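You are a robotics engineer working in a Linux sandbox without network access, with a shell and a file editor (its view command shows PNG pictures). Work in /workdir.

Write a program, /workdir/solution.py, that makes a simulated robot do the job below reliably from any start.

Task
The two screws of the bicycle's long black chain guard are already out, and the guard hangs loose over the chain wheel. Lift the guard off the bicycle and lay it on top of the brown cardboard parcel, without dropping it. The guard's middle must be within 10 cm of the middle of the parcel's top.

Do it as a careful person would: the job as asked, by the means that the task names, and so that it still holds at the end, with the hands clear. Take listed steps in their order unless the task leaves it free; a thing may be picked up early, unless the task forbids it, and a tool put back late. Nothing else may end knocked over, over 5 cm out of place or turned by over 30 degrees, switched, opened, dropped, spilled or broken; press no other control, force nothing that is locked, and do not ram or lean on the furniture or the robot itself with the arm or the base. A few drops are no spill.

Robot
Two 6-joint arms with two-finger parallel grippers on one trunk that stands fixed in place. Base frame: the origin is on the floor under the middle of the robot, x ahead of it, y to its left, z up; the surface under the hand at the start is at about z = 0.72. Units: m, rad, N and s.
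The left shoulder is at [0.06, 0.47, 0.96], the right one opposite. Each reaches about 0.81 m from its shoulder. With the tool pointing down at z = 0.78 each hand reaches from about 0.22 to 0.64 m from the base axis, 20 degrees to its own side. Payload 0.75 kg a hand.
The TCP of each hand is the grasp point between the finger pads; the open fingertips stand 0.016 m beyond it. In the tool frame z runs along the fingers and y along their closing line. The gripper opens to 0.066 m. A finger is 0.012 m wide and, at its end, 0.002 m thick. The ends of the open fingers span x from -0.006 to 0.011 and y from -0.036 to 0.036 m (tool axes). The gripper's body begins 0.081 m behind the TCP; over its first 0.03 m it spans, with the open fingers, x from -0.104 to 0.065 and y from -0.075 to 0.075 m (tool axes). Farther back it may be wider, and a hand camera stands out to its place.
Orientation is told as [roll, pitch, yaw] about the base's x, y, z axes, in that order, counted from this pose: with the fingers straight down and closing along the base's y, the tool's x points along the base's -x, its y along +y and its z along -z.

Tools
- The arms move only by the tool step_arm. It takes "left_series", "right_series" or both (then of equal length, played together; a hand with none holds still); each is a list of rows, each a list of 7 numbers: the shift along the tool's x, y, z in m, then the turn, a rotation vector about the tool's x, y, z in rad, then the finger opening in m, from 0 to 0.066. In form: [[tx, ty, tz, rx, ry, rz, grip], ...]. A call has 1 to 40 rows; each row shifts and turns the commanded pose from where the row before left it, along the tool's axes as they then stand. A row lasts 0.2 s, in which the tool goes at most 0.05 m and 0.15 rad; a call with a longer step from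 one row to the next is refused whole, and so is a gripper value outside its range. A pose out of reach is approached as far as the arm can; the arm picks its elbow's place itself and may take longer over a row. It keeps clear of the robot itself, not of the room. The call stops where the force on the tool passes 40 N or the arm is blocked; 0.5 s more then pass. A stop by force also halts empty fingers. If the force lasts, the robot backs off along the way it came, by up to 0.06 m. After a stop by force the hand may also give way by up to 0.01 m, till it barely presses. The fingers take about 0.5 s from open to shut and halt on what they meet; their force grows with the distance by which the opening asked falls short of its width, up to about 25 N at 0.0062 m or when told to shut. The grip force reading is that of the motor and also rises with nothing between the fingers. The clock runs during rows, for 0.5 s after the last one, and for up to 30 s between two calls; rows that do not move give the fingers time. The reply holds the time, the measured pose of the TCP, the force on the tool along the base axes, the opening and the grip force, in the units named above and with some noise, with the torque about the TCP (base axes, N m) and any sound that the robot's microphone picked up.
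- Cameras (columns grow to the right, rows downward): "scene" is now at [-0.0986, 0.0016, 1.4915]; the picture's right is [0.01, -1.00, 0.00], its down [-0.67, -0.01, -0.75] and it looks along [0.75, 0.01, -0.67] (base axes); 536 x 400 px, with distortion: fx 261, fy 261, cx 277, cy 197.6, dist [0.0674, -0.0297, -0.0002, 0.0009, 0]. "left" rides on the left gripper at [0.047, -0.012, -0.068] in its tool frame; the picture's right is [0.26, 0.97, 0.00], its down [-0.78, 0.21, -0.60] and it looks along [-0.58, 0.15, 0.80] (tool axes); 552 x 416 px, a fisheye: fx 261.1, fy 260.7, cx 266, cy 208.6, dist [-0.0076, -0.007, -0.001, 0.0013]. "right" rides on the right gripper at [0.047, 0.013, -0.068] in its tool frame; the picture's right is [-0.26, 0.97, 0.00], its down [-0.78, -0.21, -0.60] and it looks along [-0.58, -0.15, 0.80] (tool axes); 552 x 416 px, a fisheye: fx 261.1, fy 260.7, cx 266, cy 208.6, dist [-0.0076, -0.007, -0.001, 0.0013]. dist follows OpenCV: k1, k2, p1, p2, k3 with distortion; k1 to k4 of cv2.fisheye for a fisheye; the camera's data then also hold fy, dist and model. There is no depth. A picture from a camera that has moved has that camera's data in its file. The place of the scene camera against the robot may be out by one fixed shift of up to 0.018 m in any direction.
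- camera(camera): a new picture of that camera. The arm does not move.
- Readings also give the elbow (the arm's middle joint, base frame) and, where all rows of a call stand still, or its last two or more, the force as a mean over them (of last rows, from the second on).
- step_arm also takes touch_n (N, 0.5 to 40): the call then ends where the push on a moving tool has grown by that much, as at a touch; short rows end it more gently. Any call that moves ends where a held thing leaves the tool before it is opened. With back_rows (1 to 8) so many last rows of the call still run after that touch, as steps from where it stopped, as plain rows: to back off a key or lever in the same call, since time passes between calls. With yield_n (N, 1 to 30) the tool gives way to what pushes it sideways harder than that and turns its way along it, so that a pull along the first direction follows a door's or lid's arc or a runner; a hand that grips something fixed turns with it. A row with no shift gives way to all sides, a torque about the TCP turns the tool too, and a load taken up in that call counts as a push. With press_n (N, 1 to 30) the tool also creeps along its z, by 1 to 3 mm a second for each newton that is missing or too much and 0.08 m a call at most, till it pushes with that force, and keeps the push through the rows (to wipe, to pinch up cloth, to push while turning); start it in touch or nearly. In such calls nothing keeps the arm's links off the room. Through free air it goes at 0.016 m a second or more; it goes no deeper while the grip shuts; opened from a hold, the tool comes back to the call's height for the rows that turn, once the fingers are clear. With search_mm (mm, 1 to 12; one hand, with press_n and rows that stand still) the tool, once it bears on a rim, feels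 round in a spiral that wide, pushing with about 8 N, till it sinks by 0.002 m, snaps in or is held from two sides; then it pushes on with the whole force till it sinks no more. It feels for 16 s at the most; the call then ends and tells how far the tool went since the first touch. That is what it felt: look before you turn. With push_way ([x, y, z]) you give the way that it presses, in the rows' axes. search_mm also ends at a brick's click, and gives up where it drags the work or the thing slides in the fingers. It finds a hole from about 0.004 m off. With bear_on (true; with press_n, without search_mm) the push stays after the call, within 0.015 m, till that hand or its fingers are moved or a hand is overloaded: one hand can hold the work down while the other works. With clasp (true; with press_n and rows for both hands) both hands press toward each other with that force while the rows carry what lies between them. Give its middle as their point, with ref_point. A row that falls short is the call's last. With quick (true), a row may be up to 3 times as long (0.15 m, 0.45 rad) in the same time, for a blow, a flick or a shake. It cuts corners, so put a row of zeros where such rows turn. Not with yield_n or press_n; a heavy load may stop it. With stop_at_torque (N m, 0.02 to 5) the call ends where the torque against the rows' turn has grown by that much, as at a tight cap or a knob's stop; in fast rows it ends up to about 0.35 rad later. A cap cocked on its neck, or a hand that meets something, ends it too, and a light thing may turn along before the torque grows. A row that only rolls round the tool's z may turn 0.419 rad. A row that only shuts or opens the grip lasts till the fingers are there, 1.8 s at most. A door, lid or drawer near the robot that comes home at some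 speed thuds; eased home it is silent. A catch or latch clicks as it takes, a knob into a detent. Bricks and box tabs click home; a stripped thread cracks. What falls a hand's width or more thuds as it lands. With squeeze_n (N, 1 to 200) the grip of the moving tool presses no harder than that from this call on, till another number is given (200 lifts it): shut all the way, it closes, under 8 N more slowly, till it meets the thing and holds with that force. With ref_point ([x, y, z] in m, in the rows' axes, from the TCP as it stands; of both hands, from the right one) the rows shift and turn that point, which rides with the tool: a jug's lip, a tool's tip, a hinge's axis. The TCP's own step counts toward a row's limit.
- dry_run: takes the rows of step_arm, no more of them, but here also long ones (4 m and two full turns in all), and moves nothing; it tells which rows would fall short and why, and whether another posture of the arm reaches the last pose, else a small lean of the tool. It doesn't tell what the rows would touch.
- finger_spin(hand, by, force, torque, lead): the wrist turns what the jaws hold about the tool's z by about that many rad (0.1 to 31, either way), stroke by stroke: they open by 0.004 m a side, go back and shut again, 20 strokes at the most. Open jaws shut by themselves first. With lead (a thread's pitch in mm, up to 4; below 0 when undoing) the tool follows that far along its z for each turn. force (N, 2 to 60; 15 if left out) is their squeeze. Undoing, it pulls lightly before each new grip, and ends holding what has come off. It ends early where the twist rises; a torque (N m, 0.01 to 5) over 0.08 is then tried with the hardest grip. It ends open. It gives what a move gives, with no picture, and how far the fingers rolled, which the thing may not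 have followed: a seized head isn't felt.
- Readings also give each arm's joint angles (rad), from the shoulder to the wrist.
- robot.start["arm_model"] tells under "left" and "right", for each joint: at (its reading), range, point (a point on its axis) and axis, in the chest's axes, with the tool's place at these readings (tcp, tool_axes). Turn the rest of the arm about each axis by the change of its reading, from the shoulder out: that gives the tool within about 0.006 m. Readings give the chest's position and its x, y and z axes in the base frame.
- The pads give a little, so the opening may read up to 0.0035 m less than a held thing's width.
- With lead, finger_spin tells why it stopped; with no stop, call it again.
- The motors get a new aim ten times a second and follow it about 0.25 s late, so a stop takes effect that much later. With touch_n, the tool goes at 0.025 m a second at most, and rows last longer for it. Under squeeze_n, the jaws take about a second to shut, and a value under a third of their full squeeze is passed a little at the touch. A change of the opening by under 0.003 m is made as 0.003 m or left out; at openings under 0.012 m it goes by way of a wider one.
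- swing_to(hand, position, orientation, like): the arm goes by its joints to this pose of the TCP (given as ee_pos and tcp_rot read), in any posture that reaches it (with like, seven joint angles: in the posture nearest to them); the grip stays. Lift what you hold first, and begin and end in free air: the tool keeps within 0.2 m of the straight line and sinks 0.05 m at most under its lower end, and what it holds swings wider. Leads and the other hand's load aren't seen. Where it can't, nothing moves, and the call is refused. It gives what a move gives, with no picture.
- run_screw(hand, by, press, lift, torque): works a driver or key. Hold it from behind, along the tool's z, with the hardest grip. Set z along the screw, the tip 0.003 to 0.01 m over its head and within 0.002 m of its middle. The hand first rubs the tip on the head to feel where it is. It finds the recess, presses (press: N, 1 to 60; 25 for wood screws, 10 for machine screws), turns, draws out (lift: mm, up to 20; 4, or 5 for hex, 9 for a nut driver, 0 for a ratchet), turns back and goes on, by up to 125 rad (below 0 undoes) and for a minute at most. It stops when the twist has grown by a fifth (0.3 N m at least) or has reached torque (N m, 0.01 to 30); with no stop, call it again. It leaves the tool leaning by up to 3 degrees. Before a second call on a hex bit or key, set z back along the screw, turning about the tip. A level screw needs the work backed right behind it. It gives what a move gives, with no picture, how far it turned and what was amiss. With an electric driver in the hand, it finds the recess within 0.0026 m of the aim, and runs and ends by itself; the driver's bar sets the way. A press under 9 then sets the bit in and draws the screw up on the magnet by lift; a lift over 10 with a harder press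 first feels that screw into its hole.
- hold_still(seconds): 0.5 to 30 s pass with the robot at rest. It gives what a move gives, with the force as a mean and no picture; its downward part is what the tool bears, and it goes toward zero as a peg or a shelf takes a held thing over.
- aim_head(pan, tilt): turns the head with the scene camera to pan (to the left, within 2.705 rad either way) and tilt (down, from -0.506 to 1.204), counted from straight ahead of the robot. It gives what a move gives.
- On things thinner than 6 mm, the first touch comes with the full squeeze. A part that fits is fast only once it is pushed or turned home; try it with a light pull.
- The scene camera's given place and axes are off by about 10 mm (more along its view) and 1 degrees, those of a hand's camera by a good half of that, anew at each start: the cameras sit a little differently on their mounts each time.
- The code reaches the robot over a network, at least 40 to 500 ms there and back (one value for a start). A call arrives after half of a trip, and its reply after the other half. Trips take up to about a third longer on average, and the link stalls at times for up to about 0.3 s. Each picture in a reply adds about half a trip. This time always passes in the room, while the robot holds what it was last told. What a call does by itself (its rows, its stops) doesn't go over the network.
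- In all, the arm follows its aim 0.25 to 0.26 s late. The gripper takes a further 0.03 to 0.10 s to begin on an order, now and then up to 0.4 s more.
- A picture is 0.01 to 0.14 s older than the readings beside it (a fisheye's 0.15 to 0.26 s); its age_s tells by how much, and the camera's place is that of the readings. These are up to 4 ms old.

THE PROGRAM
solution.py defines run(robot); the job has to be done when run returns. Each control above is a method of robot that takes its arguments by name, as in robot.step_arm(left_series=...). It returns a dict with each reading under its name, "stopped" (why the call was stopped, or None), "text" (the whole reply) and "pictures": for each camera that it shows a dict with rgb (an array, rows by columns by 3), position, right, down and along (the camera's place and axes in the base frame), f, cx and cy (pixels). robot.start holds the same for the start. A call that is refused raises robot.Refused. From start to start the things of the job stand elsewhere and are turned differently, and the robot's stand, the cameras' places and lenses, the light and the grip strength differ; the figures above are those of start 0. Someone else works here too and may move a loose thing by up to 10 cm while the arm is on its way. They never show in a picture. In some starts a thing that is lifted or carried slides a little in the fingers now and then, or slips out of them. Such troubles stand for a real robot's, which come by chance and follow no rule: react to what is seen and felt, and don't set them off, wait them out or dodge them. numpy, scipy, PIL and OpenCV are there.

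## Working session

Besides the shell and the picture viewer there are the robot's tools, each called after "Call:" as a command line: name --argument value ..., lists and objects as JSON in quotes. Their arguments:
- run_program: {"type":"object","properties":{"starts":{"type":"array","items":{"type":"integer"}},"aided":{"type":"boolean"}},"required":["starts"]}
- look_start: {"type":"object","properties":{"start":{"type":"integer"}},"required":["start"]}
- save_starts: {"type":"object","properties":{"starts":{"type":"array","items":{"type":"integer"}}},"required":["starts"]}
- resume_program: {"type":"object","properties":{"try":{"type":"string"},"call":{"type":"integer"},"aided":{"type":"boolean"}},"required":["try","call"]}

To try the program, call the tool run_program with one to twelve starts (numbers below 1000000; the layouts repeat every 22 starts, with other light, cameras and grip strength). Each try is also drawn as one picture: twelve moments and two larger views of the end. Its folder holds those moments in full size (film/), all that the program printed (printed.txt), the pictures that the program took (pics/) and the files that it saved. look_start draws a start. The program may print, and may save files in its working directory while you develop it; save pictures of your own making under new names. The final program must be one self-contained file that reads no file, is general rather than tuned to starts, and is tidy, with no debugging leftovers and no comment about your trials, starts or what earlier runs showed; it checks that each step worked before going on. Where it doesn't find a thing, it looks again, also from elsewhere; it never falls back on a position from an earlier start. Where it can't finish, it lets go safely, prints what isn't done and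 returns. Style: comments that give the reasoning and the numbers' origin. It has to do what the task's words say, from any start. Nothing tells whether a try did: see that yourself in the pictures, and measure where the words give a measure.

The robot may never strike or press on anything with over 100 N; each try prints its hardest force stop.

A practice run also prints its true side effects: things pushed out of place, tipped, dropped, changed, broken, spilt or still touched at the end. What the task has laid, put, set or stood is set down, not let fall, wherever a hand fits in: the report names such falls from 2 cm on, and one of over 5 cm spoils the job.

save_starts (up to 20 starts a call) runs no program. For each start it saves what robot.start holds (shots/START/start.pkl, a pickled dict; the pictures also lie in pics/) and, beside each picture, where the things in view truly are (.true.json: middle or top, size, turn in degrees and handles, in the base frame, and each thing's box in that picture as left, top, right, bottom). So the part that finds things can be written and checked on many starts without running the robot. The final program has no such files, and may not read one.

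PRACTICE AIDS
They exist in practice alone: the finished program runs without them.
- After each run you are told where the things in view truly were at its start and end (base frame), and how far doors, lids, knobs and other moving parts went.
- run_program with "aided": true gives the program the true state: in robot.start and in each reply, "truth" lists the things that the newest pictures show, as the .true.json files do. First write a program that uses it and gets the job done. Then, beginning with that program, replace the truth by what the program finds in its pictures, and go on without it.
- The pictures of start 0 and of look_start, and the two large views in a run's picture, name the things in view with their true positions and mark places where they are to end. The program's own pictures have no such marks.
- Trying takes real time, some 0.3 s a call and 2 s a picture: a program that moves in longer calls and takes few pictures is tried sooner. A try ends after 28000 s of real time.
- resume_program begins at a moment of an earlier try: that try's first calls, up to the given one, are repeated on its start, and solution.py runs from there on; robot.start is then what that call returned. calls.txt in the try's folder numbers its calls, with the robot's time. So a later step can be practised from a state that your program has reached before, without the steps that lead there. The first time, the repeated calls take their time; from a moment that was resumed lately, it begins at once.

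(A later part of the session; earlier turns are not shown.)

View /workdir/pics/a.jpg

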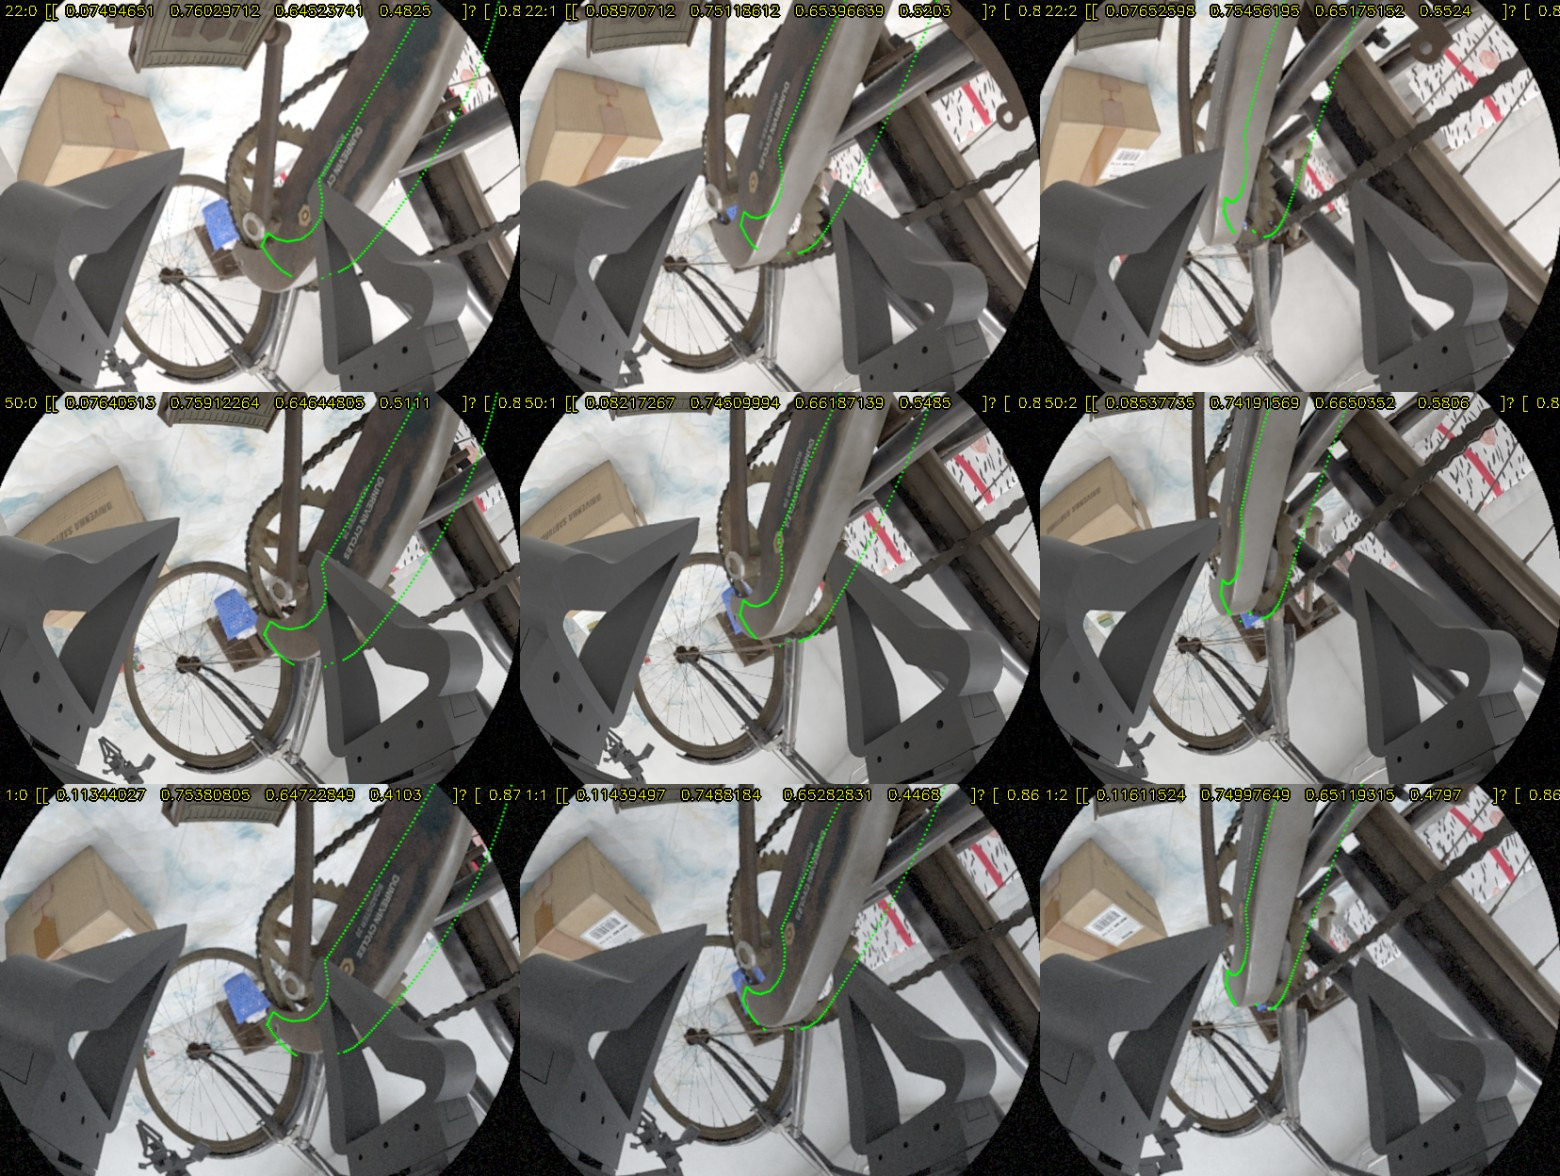

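```bash
cd /workdir/dev; ls -la; wc -l p*.py; cat mk.sh; cat p1_geom.py p2_view.py
```

```text
total 22016
drwxr-xr-x 2 agent agent     4096 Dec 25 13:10 .
drwxr-xr-x 7 agent agent     4096 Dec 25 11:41 ..
-rw-r--r-- 1 agent agent      278 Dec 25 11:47 G0.pkl
-rw-r--r-- 1 agent agent  7554302 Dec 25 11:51 ba2.pkl
-rw-r--r-- 1 agent agent     3007 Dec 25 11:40 base.py
-rw-r--r-- 1 agent agent     1580 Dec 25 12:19 bk.py
-rw-r--r-- 1 agent agent     1043 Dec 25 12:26 cl.py
-rw-r--r-- 1 agent agent     1714 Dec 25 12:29 cl2.py
-rw-r--r-- 1 agent agent     1040 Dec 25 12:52 data.py
-rw-r--r-- 1 agent agent     1191 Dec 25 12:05 dbg.py
-rw-r--r-- 1 agent agent     1822 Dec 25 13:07 dbgrun.py
-rw-r--r-- 1 agent agent      886 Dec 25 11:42 e1.py
-rw-r--r-- 1 agent agent      853 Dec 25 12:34 e10.py
-rw-r--r-- 1 agent agent     1043 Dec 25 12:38 e11.py
-rw-r--r-- 1 agent agent     1314 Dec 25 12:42 e12.py
-rw-r--r-- 1 agent agent      816 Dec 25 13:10 e13.py
-rw-r--r-- 1 agent agent      666 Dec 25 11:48 e2.py
-rw-r--r-- 1 agent agent      640 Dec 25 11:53 e3.py
-rw-r--r-- 1 agent agent     1067 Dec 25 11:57 e4.py
-rw-r--r-- 1 agent agent      276 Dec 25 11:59 e5.py
-rw-r--r-- 1 agent agent      483 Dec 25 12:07 e6.py
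-rw-r--r-- 1 agent agent      602 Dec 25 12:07 e7.py
-rw-r--r-- 1 agent agent     2359 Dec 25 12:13 e8.py
-rw-r--r-- 1 agent agent      961 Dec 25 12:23 e9.py
-rw-r--r-- 1 agent agent     1088 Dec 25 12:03 fing.py
-rw-r--r-- 1 agent agent     2339 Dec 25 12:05 fing2.py
-rw-r--r-- 1 agent agent      776 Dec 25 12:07 g1.py
-rw-r--r-- 1 agent agent     2939 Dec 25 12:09 g2.py
-rw-r--r-- 1 agent agent 14710149 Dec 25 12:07 gfit.pkl
-rw-r--r-- 1 agent agent     2671 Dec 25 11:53 hdr.py
-rw-r--r-- 1 agent agent      145 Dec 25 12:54 mk.sh
-rw-r--r-- 1 agent agent      593 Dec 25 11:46 mont.py
-rw-r--r-- 1 agent agent      230 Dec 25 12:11 ov.py
-rw-r--r-- 1 agent agent     2624 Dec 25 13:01 p1_geom.py
-rw-r--r-- 1 agent agent    11454 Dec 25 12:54 p2_view.py
-rw-r--r-- 1 agent agent     5276 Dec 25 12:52 p3_models.py
-rw-r--r-- 1 agent agent     5703 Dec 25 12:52 p3b_models.py
-rw-r--r-- 1 agent agent     8057 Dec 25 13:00 p4_arm.py
-rw-r--r-- 1 agent agent     5867 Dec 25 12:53 p5_find.py
-rw-r--r-- 1 agent agent     7050 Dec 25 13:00 p6_hand.py
-rw-r--r-- 1 agent agent     8264 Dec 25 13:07 p7_plan.py
-rw-r--r-- 1 agent agent     9589 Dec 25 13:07 p8_job.py
-rw-r--r-- 1 agent agent     1847 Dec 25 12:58 s5.py
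-rw-r--r-- 1 agent agent     3557 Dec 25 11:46 sfm.py
-rw-r--r-- 1 agent agent      534 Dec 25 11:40 t1.py
-rw-r--r-- 1 agent agent     1242 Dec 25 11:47 t2.py
-rw-r--r-- 1 agent agent      854 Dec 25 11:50 t3.py
-rw-r--r-- 1 agent agent     1388 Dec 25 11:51 t4.py
-rw-r--r-- 1 agent agent     1680 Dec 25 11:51 t5.py
-rw-r--r-- 1 agent agent     1287 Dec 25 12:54 tf.py
-rw-r--r-- 1 agent agent      687 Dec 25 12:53 tg.py
-rw-r--r-- 1 agent agent     1021 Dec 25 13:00 tp.py
-rw-r--r-- 1 agent agent      645 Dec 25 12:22 vb.py
-rw-r--r-- 1 agent agent      338 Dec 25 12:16 vf.py
-rw-r--r-- 1 agent agent      485 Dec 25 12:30 vl.py
-rw-r--r-- 1 agent agent      536 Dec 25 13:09 vm.py
-rw-r--r-- 1 agent agent     2269 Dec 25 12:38 xh.py
-rw-r--r-- 1 agent agent     2288 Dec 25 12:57 xh_.py
   82 p1_geom.py
  220 p2_view.py
  102 p3_models.py
  103 p3b_models.py
  157 p4_arm.py
  113 p5_find.py
  132 p6_hand.py
  153 p7_plan.py
  200 p8_job.py
 1262 total
cd /workdir/dev; cat p1_geom.py p2_view.py p3_models.py p3b_models.py p4_arm.py p5_find.py p6_hand.py p7_plan.py p8_job.py "$@" > ../solution.py
from itertools import product

import cv2
import numpy as np
from numpy.linalg import inv as inverse
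from scipy.ndimage import map_coordinates
from scipy.spatial import cKDTree
from scipy.spatial.transform import Rotation

X, Y, Z = np.eye(3)
HANDS = ("left", "right")
DOWN = np.diag([-1.0, 1, -1])                # tool axes at a read orientation of zero
TABLE = 0.72                                # height of the counter (robot's description)


# ---------------------------------------------------------------- poses (4 x 4 matrices)

def unit(v):
    v = np.asarray(v, float)
    return v / (np.linalg.norm(v, axis=-1, keepdims=True) + 1e-12)


def pose(rotation=np.eye(3), position=(0, 0, 0)):
    """One pose, or a stack of them where either part is a stack."""
    T = np.zeros(np.broadcast_shapes(np.shape(rotation)[:-2], np.shape(position)[:-1]) + (4, 4))
    T[..., :3, :3], T[..., :3, 3], T[..., 3, 3] = rotation, position, 1
    return T


def turn(vector):
    vector = np.asarray(vector, float)
    return Rotation.from_rotvec(vector.reshape(-1, 3)).as_matrix().reshape(vector.shape + (3,))


def turn_of(rotation):
    return Rotation.from_matrix(rotation).as_rotvec()


def about(axis, angles):
    return turn(np.multiply.outer(angles, axis))


def apply(T, points):
    """Points carried by one pose, or by each pose of a stack."""
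    points = np.asarray(points)
    moved = np.atleast_2d(points) @ np.swapaxes(T[..., :3, :3], -1, -2) + T[..., None, :3, 3]
    return moved[..., 0, :] if points.ndim == 1 else moved


def shifted(T, by):
    return pose(T[..., :3, :3], T[..., :3, 3] + by)


def backed(tool, by):
    """The tool drawn back along its fingers."""
    return shifted(tool, -by * tool[..., :3, 2])


def axes(z, y):
    """The rotation with this z axis whose y axis is nearest to y."""
    z = unit(z)
    x = unit(np.cross(y, z))
    return np.column_stack([x, np.cross(z, x), z])


def nudged(T, steps, pivot):
    """T after steps (shift, turn about pivot), all in T's own axes; one step or a stack."""
    steps = np.asarray(steps)
    R = turn(steps[..., 3:])
    return T @ pose(R, steps[..., :3] + pivot - R @ pivot)


def along(corners, step):
    """Evenly spaced points on a polyline, and the direction at each."""
    corners = np.asarray(corners, float)
    legs = np.diff(corners, axis=0)
    run = np.r_[0, np.cumsum(np.linalg.norm(legs, axis=1))]
    count = max(1, round(run[-1] / step))
    at = (np.arange(count) + 0.5) * run[-1] / count
    points = np.column_stack([np.interp(at, run, c) for c in corners.T])
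    return points, unit(legs[np.searchsorted(run, at) - 1])


# ---------------------------------------------------------------- pictures

BINS = 16                                   # directions of an edge's bright side


class View:
    """One picture, its lens, and maps of its edges."""

    def __init__(self, picture):
        self.lens = picture
        frame = np.column_stack([picture["right"], picture["down"], picture["along"]])
        self.place = pose(Rotation.from_matrix(frame).as_matrix(), picture["position"])
        rgb = np.asarray(picture["rgb"], np.float32)
        self.height, self.width = rgb.shape[:2]
        self.usable = np.zeros(rgb.shape[:2], np.uint8)
        self.usable[2:-2, 2:-2] = 1
        if picture.get("model") == "fisheye":   # its picture is black beyond 285 px
            v, u = np.indices(rgb.shape[:2])
            self.usable[np.hypot(u - picture["cx"], v - picture["cy"]) > 278] = 0
        # The counter is white marble, so the brightest tenth gives exposure and colour cast.
        grey = rgb.mean(2)
        white = rgb[grey >= np.percentile(grey[self.usable > 0], 90)].mean(0)
        self.colour = cv2.GaussianBlur(rgb / (white + 1), (0, 0), 1.0)
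        self.grey = self.colour.mean(2)
        # Cardboard: red exceeds blue by 0.11 to 0.17 of the sum, and green lies half way.
        red, green, blue = np.moveaxis(self.colour, -1, 0)
        warmth = (red - blue) / (3 * self.grey + 0.05)
        self.cardboard = (np.clip((warmth - 0.05) / 0.04, 0, 1) * (self.grey > 0.24)
                          * (np.abs(green - 0.55 * red - 0.45 * blue) < 0.27 * (red - blue)))
        # The root lifts the weak edges between black parts.
        lifted = np.sqrt(self.grey + 0.01)
        self.slope = [cv2.Sobel(lifted, cv2.CV_32F, *d, scale=1 / 8) for d in ((1, 0), (0, 1))]
        self.fields = {}

    @property
    def eye(self):
        return self.place[:3, 3]

    def project(self, points):
        """Pixels of base-frame points; what the lens cannot see lands far outside."""
        k = self.lens["dist"]
        x, y, z = np.moveaxis((points - self.eye) @ self.place[:3, :3], -1, 0)
        if self.lens.get("model") == "fisheye":
            r = np.hypot(x, y) + 1e-9
            angle = np.minimum(np.arctan2(r, z), 1.5)
            a2 = angle * angle
            gain = angle * (1 + a2 * (k[0] + a2 * (k[1] + a2 * (k[2] + a2 * k[3])))) / r
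            u, v = x * gain, y * gain
        else:
            z = np.maximum(z, 1e-3)
            x, y = x / z, y / z
            r2 = np.minimum(x * x + y * y, 2.5)     # the polynomial folds back farther out
            gain = 1 + r2 * (k[0] + r2 * (k[1] + r2 * k[4]))
            u = x * gain + 2 * k[2] * x * y + k[3] * (r2 + 2 * x * x)
            v = y * gain + 2 * k[3] * x * y + k[2] * (r2 + 2 * y * y)
        return np.stack([self.lens["f"] * u + self.lens["cx"],
                         self.lens["fy"] * v + self.lens["cy"]], -1)

    def rays(self, pixels):
        """Base-frame directions of pixels."""
        lens = self.lens
        K = np.array([[lens["f"], 0, lens["cx"]], [0, lens["fy"], lens["cy"]], [0, 0, 1]])
        model = cv2.fisheye if lens.get("model") == "fisheye" else cv2
        flat = model.undistortPoints(np.asarray(pixels, float).reshape(-1, 1, 2), K,
                                     np.asarray(lens["dist"], float))[:, 0]
        return unit(np.column_stack([flat, np.ones(len(flat))])) @ self.place[:3, :3].T

    def cell(self, pixels):
        """Row and column of pixels; those outside fall on the unusable border."""
        return (np.clip(pixels[..., 1] + 0.5, 0, self.height - 1).astype(int),
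                np.clip(pixels[..., 0] + 0.5, 0, self.width - 1).astype(int))

    def sees(self, points):
        return self.usable[self.cell(self.project(points))] > 0

    def bright(self, points):
        """The share of points that lie on something too bright to be black paint."""
        cells = self.cell(self.project(points))
        return (np.clip((self.grey[cells] - 0.45) * 5, 0, 1) * self.usable[cells]).mean(-1)

    def hide_balls(self, balls):
        """Marks balls, given as rows (x, y, z, radius), as blocking the view."""
        for ball, at in zip(balls, self.project(balls[:, :3])):
            x, y, z = (ball[:3] - self.eye) @ self.place[:3, :3]
            if z > 0 and np.abs(at).max() < 2000:
                size = self.lens["f"] * ball[3] / np.linalg.norm([x, y, z])
                cv2.circle(self.usable, tuple(map(int, at)), int(size), 0, -1)
        self.fields = {}

    def hide(self, points, margin):
        """Marks the hull of these points, widened by margin (px), as blocking the view."""
        hull = cv2.convexHull(np.clip(self.project(points), -3000, 3000).astype(np.int32))
        cv2.fillConvexPoly(self.usable, hull, 0)
        cv2.polylines(self.usable, [hull], True, 0, 2 * margin)
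        self.fields = {}

    def field(self, spread):
        """Per direction: how well an edge within about `spread` px supports an outline."""
        if not self.fields:
            gx, gy = self.slope
            size = np.hypot(gx, gy) + 1e-9
            v, u = np.indices(size.shape, np.float32)
            crest = np.ones(size.shape, bool)
            for side in (1, -1):
                crest &= size >= cv2.remap(size, u + side * gx / size, v + side * gy / size,
                                           cv2.INTER_LINEAR)
            # Saturating at a step of some 4 % of white makes faint and strong edges count alike.
            strength = crest * self.usable * size ** 2 / (size ** 2 + 0.014 ** 2)
            bearing = np.arctan2(gy, gx)
            lobes = np.array([strength * np.exp(12 * (np.cos(bearing - b * 2 * np.pi / BINS) - 1))
                              for b in range(BINS)], np.float32)
            # The background is mostly, but not always, the brighter side.
            self.fields[0] = lobes + 0.6 * np.roll(lobes, BINS // 2, 0)
        if spread not in self.fields:
            lobes = np.array([cv2.GaussianBlur(m, (0, 0), spread) for m in self.fields[0]])
            lobes = np.minimum(lobes * spread * 2.5, 1)
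            lobes -= 0.7 * lobes.mean(0)            # clutter fits every direction, so none
            lobes[:, self.usable == 0] = 0.15       # hidden parts speak neither for nor against
            self.fields[spread] = lobes
        return self.fields[spread]


def edge_strip(corners, outward, step):
    """Rows (point, direction, outward direction) along an edge of a model."""
    points, ahead = along(corners, step)
    out = outward(points, ahead) if callable(outward) else np.broadcast_to(outward, points.shape)
    return np.stack([points, ahead, out], 1)


def outline(view, edges, T):
    """Pixels, outward normals and pixels per metre of model edges at one pose or a stack."""
    at = view.project(apply(T, edges[:, 0]))
    ahead = view.project(apply(T, edges[:, 0] + 1e-3 * edges[:, 1])) - at
    out = view.project(apply(T, edges[:, 0] + 1e-3 * edges[:, 2])) - at
    normal = unit(ahead[..., ::-1] * [1, -1])
    normal *= np.where((normal * out).sum(-1, keepdims=True) < 0, -1, 1)
    return at, normal, 1e3 * np.linalg.norm(ahead, axis=-1)


def bin_of(normal):
    return np.round(np.arctan2(normal[..., 1], normal[..., 0]) * BINS / 2 / np.pi).astype(int) % BINS


def thinned(view, edges, T, count):
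    """At most `count` edge points in sight, spread evenly over the picture."""
    at, _, scale = outline(view, edges, T)
    run = np.cumsum(scale * view.usable[view.cell(at)])
    if run[-1] <= 0:
        return edges[:0]
    return edges[np.unique(np.searchsorted(run, (np.arange(count) + 0.5) * run[-1] / count))]


def leverage(view, edges, T, pivot):
    """Outline, and how many pixels each point moves outward per unit of each step of T."""
    at, normal, _ = outline(view, edges, T)
    moved = view.project(apply(nudged(T, 1e-4 * np.eye(6), pivot), edges[:, 0]))
    return at, normal, ((moved - at) * normal).sum(-1).T / 1e-4


def nearest_edges(view, at, normal, reach):
    """Offset (px) along each normal of the best edge within reach, and its weight."""
    offsets = np.arange(-reach - 1, reach + 1.01, 0.5)
    tangent = normal[:, ::-1] * [1, -1]
    grid = (at[:, None, None] + offsets[:, None, None] * normal[:, None, None]
            + np.arange(-2, 3)[:, None] * tangent[:, None, None])
    gx, gy = (map_coordinates(s, [grid[..., 1], grid[..., 0]], order=1).mean(2) for s in view.slope)
    across = gx * normal[:, :1] + gy * normal[:, 1:]
    size = np.abs(across)
    before, peak, after = size[:, :-2], size[:, 1:-1], size[:, 2:]
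    weight = (peak ** 2 / (peak ** 2 + 0.01 ** 2) * (peak >= before) * (peak >= after)
              * (peak / (np.hypot(gx, gy)[:, 1:-1] + 1e-9)) ** 8
              * np.where(across[:, 1:-1] > 0, 1, 0.7) * np.exp(-(offsets[1:-1] / reach) ** 2))
    best = np.arange(len(at)), weight.argmax(1)
    fine = 0.25 * (after - before)[best] / ((2 * peak - before - after)[best] + 1e-9)
    return offsets[1:-1][best[1]] + np.clip(fine, -0.25, 0.25), weight[best] * view.usable[view.cell(at)]


def align(view, model, T, doubt, pivot=np.zeros(3), spreads=(8, 5, 3, 2), swarm=2500):
    """Moves a model from about T until its outline lies on the picture's edges.

    `doubt` holds the standard deviations of T (shift, turn about pivot; own axes). A swarm
    of poses is narrowed on ever sharper edge maps, which gets past the bicycle's many false
    edges; least squares then gives the last fraction of a pixel. Returns the pose and the
    share of the outline that edges bear out.
    """
    doubt, pivot = np.asarray(doubt, float), np.asarray(pivot, float)
    prior = np.diag(doubt ** -2.0)
    chance = np.random.default_rng(0)
    steps = chance.normal(size=(3 * swarm, 6)) * doubt
    steps[0] = 0
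    best = steps[0]
    for spread in np.repeat(spreads, 2):
        now = nudged(T, best, pivot)
        edges = thinned(view, model.edges(apply(inverse(now), view.eye)), now, 110)
        if len(edges) < 12:
            return T, 0.0
        _, normal, lever = leverage(view, edges, now, pivot)
        poses = nudged(T, steps, pivot)
        cells = view.cell(view.project(apply(poses, edges[:, 0])))
        merit = view.field(spread)[(bin_of(normal), *cells)].mean(1)
        merit -= model.misfit(view, poses) + 0.004 * ((steps / doubt) ** 2).sum(1)
        leaders = steps[np.argsort(-merit)[:swarm // 40]]
        best = leaders[0]
        # Offspring scatter such that their outlines move by about the present spread.
        scatter = np.linalg.inv(lever.T @ lever / len(lever) / (0.4 * spread) ** 2 + 4 * prior)
        steps = np.vstack([leaders, np.repeat(leaders, 40, 0)
                           + chance.normal(size=(40 * len(leaders), 6)) @ np.linalg.cholesky(scatter).T])
    for reach in (4, 3, 3, 2, 2, 2):
        now = nudged(T, best, pivot)
        edges = thinned(view, model.edges(apply(inverse(now), view.eye)), now, 250)
        if len(edges) < 12:
            return T, 0.0
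        at, normal, lever = leverage(view, edges, now, pivot)
        offset, weight = nearest_edges(view, at, normal, reach)
        # Neighbouring points err together, so each counts as if it were 3 px uncertain.
        trust = lever.T * weight / (1 + (2 * offset / reach) ** 2) / 3.0 ** 2
        best = best + np.linalg.solve(trust @ lever + prior, trust @ offset - prior @ best)
    return nudged(T, best, pivot), float(np.mean((weight > 0.25) & (np.abs(offset) < 1.5)))
```

```bash
cd /workdir/dev; cat p3_models.py p3b_models.py
```

```text
# ---------------------------------------------------------------- shapes

class Fingers:
    """The fingertips' outline as the hand camera sees it, in the tool frame."""

    def __init__(self, opening):
        self.opening = opening

    def side(self, sign, points):
        return (np.asarray(points) + [0, self.opening / 2, 0]) * [1, sign, 1]

    def edges(self, eye):
        # Measured in hand-camera pictures: the back of a finger, its end, the edge of its pad.
        lines = (([[0.0085, 0.0022, 0.0174], [0.0162, 0.0177, -0.02]], X + Y),
                 ([[0.0085, 0, 0.0174], [-0.001, 0, 0.0174]], Z),
                 ([[-0.001, 0, 0.0174], [-0.0214, 0.0054, -0.04]], -X - Y))
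        return np.concatenate([edge_strip(self.side(s, line), out * [1, s, 1], 0.001)
                               for s in (1, -1) for line, out in lines])

    def hulls(self):
        """Point sets whose hulls cover the fingers: a wedge and a root for each."""
        wedge = [[0.0085, 0, 0.0174], [-0.001, 0, 0.0174], [0.0085, 0.0022, 0.0174],
                 [0.018, 0.002, -0.026], [0.018, 0.021, -0.026], [-0.017, 0.004, -0.026]]
        root = [[x, y, z] for x in (-0.028, 0.025) for y in (0.007, 0.029) for z in (-0.06, -0.1)]
        root = wedge[3:] + root + [[0.025, y, -0.035] for y in (0.007, 0.029)]
        return [self.side(s, part) for s in (1, -1) for part in (wedge, root)]

    def misfit(self, view, poses):
        return 0.0


class Guard:
    """The chain guard: a flat plate shaped like a hockey stick, with a flange along its top.

    Its frame lies in the middle of its 0.498 x 0.111 x 0.031 m box: x to the curved nose,
    y to the flange, z out of the lettered face. The outline was measured in close pictures.
    """

    FACE, RIM, TOP, ROUND = 0.0155, -0.0145, 0.0555, 0.005
    WEIGHT = np.array([0.025, 0.026, 0.01])     # the centroid of plate and flange
    BACK = np.array([[-0.249, 0.044], [-0.248, 0.05], [-0.2424, 0.0555], [0.138, 0.0555]]
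                    + [[0.138 + 0.111 * np.sin(a), -0.0555 + 0.111 * np.cos(a)]
                       for a in np.radians(np.arange(10, 91, 10))])
    BELLY = np.array([[0.249, -0.0555], [0.2166, -0.0555], [0.2056, -0.035], [0.19, -0.018],
                      [0.166, -0.0016], [0.145, 0.005], [0.124, 0.006], [0.108, -0.003],
                      [0.094, -0.0204], [0, -0.01], [-0.1, 0.0053], [-0.18, 0.023],
                      [-0.243, 0.0373], [-0.249, 0.044]])

    def __init__(self):
        def left_of(points, ahead):
            return np.cross(Z, ahead)

        def at(line, z):
            return np.column_stack([line, np.full(len(line), z)])

        self.bend = edge_strip(at(self.BACK, self.FACE - self.ROUND), left_of, 0.002)
        self.bend[:, 0] -= self.ROUND * self.bend[:, 2]         # the axis of the rounded corner
        self.sheet = np.concatenate([
            edge_strip(at(self.BACK, self.RIM), -Z, 0.002),
            edge_strip(at(self.BELLY, self.FACE), left_of, 0.002)] + [
            edge_strip([[*end, self.RIM], [*end, self.FACE - self.ROUND]], -Y, 0.002)
            for end in self.BACK[[0, -1]]])
        self.plate = np.vstack([self.BACK, self.BELLY]).astype(np.float32)
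        spine = self.bend[5::12]
        self.inside = np.vstack([spine[:, 0] - 0.004 * spine[:, 2] + self.ROUND * Z,
                                 spine[4:, 0] - 0.024 * spine[4:, 2] + self.ROUND * Z])
        self.body = np.vstack([self.sheet[::5, 0], self.bend[::5, 0], self.inside])

    def balls(self, T):
        """Rows (x, y, z, radius) that cover the guard at T."""
        points = apply(T, self.body[::3])
        return np.column_stack([points, np.full(len(points), 0.005)])

    def covered(self, points, eye):
        """Which points the guard's own plate or flange hides from the eye."""
        sight = unit(eye - points)
        run = (self.FACE - points[:, 2]) / sight[:, 2]
        hidden = np.array([r > 0.004 and cv2.pointPolygonTest(self.plate, tuple(p), False) > 0
                           for r, p in zip(run, points[:, :2] + run[:, None] * sight[:, :2])])
        legs, gap = np.diff(self.BACK, axis=0), self.BACK[:-1] - points[:, None, :2]
        cross = sight[:, :1] * legs[:, 1] - sight[:, 1:2] * legs[:, 0] + 1e-12
        run = (gap[..., 0] * legs[:, 1] - gap[..., 1] * legs[:, 0]) / cross
        share = (gap[..., 0] * sight[:, 1:2] - gap[..., 1] * sight[:, :1]) / cross
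        depth = points[:, 2:] + run * sight[:, 2:]
        return hidden | ((run > 0.004) & (share >= 0) & (share <= 1)
                         & (depth > self.RIM) & (depth < self.FACE - self.ROUND)).any(1)

    def edges(self, eye):
        """The edges in sight; the rounded corner counts where it is the silhouette."""
        centre, ahead, out = np.moveaxis(self.bend, 1, 0)
        sight = eye - centre
        graze = unit(np.cross(ahead, sight))
        graze *= np.sign((graze * (out + Z)).sum(1, keepdims=True))
        rim = ((sight * out).sum(1) > 0) != (sight[:, 2] > 0)
        corner = np.stack([centre + self.ROUND * graze, ahead, graze], 1)[rim]
        edges = np.concatenate([self.sheet, corner])
        return edges[~self.covered(edges[:, 0], eye)]

    def misfit(self, view, poses):
        return view.bright(apply(poses, self.inside))



def arc(centre, axis, radius, first=0, last=360):
    """Corners of an upright ring; angles in degrees, counted upward from the forward side."""
    ahead = unit(np.cross(axis, Z))
    angles = np.radians(np.linspace(first, last, round((last - first) / 10) + 1))[:, None]
    return centre + radius * (np.cos(angles) * ahead + np.sin(angles) * np.cross(ahead, unit(axis)))


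class Bicycle:
    """The bicycle on its stand as tubes (corners, radius), measured in rectified pictures.

    Its frame lies on the floor under the crank axle: x forward, y to the rider's left, z up.
    """

    REAR, CRANK, FRONT = np.array([[-0.5, 0, 1.112], [0, 0, 1.058], [0.618, -0.04, 1.063]])
    STEERED = [0.61, 0.75, 0.27]                # the front axle
    # Unscrewed, the guard drops onto the crank's boss: tail 25 degrees down, top leaning out.
    HANGING = pose(axes([0.094, -0.957, -0.276], [-0.409, -0.289, 0.866]), [-0.126, -0.057, 1.022])
    PLAIN = [(arc(REAR, Y, 0.327, 195, 345), 0.022),            # rear tyre
             (arc(REAR, Y, 0.338, 0, 180), 0.033),              # and with its mudguard
             (arc(FRONT, STEERED, 0.327, 170, 390), 0.021),     # front tyre
             ([[-0.04, 0, 1.16], [-0.24, 0, 1.68]], 0.015),     # seat tube
             ([[0.09, 0, 1.145], [0.39, 0, 1.43]], 0.015),      # down tube
             ([[-0.48, -0.055, 1.14], [-0.22, -0.02, 1.55]], 0.009)]    # seat stay
    OTHER = [(arc(FRONT, STEERED, 0.34, 30, 170), 0.033),       # front mudguard
             ([[0.09, 0, 1.145], CRANK, [-0.04, 0, 1.16]], 0.018),
             ([[0.618, -0.04, 1.063], [0.52, -0.03, 1.17], [0.42, 0, 1.39]], 0.055),    # fork
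             ([[0.42, 0, 1.39], [0.28, 0, 1.72]], 0.035),       # head tube
             ([[0.33, 0, 1.6], [-0.22, 0, 1.62]], 0.016),       # top tube
             ([[0.28, 0, 1.72], [0.17, -0.16, 1.7], [0, -0.07, 1.63]], 0.04),   # handlebar
             ([[-0.87, -0.06, 1.52], [-0.27, -0.06, 1.52]], 0.02),      # rack
             ([[-0.6, -0.07, 1.52], [-0.5, -0.07, 1.112]], 0.01),
             ([[-0.5, -0.085, 1.11], [-0.5, 0.085, 1.11]], 0.04),       # rear hub
             ([[-0.5, -0.075, 1.11], [-0.47, -0.17, 0.73], [-0.47, 0.17, 0.73]], 0.014),   # stand
             ([[0, -0.025, 1.058], [-0.15, -0.032, 1.078], [-0.5, -0.055, 1.112]], 0.011),
             ([[0, -0.047, 1.154], [-0.5, -0.047, 1.15]], 0.006),       # chain
             ([[0, -0.047, 0.96], [-0.5, -0.047, 1.07]], 0.006),
             (arc(CRANK - 0.047 * Y, Y, 0.096), 0.006),                 # chain wheel
             (arc(CRANK - 0.047 * Y, Y, 0.05), 0.006),
             ([[0, -0.08, 1.058], CRANK], 0.018),
             ([[0, -0.085, 1.058], [-0.135, -0.09, 0.942]], 0.009),     # crank
             ([[-0.158, -0.12, 0.942], [-0.158, -0.19, 0.942], [-0.112, -0.19, 0.942],
               [-0.112, -0.12, 0.942]], 0.018),                         # pedal
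             (arc(REAR, Y, 0.23), 0.02), (arc(REAR, Y, 0.13), 0.03),    # spokes
             (arc(FRONT, STEERED, 0.23), 0.02), (arc(FRONT, STEERED, 0.13), 0.03)]

    def __init__(self):
        self.tubes = [(*along(corners, 0.004), radius) for corners, radius in self.PLAIN]
        self.spine = np.vstack([points[::8] for points, _, _ in self.tubes])

    def edges(self, eye):
        """Both silhouettes of the tubes that stand out plainly."""
        strips = []
        for points, ahead, radius in self.tubes:
            out = unit(np.cross(ahead, eye - points))
            strips += [np.stack([points + s * radius * out, ahead, s * out], 1) for s in (1, -1)]
        return np.concatenate(strips)

    def misfit(self, view, poses):
        return view.bright(apply(poses, self.spine))

    def balls(self, T):
        """Rows (x, y, z, radius) that cover the bicycle standing at T."""
        parts = [(along(corners, 0.006)[0], radius) for corners, radius in self.PLAIN + self.OTHER]
        return np.vstack([np.column_stack([apply(T, p), np.full(len(p), r)]) for p, r in parts])


class Parcel:
    """The cardboard box, 0.30 x 0.22 x 0.15 m, about the middle of its top."""

    HALF, HEIGHT = np.array([0.15, 0.11]), 0.15

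    def __init__(self):
        ring = np.array([[1, 1], [-1, 1], [-1, -1], [1, -1]]) * self.HALF
        self.top = np.column_stack([ring, np.zeros(4)])
        self.corners = np.vstack([self.top, self.top - self.HEIGHT * Z])

    def box(self, T):
        return shifted(T, -self.HEIGHT / 2 * T[:3, 2]), np.r_[self.HALF, self.HEIGHT / 2]

    def edges(self, eye):
        """The top's four edges, and the foot and outer uprights of the sides in sight."""
        ends = list(zip(self.top, np.roll(self.top, -1, 0)))
        normals = [unit(a + b) for a, b in ends]
        seen = [(eye - a) @ n > 0 for (a, _), n in zip(ends, normals)]
        down, strips = -self.HEIGHT * Z, []
        for i, ((a, b), normal) in enumerate(zip(ends, normals)):
            strips.append(edge_strip([a, b], Z if seen[i] else normal, 0.003))
            if seen[i]:
                strips.append(edge_strip([a + down, b + down], -Z, 0.003))
                strips += [edge_strip([c, c + down], unit(c - d), 0.003) for c, d, hidden in
                           ((a, b, not seen[i - 1]), (b, a, not seen[(i + 1) % 4])) if hidden]
        return np.concatenate(strips)

    def misfit(self, view, poses):
        """Cardboard has to lie just inside the top's edges, and none well outside the box."""
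        inner = along(np.vstack([self.top, self.top[:1]]) * 0.88, 0.04)[0]
        cells = view.cell(view.project(apply(poses, inner)))
        return 0.5 * ((1 - view.cardboard[cells]) * view.usable[cells]).mean(-1)


GUARD, BICYCLE, PARCEL = Guard(), Bicycle(), Parcel()
```

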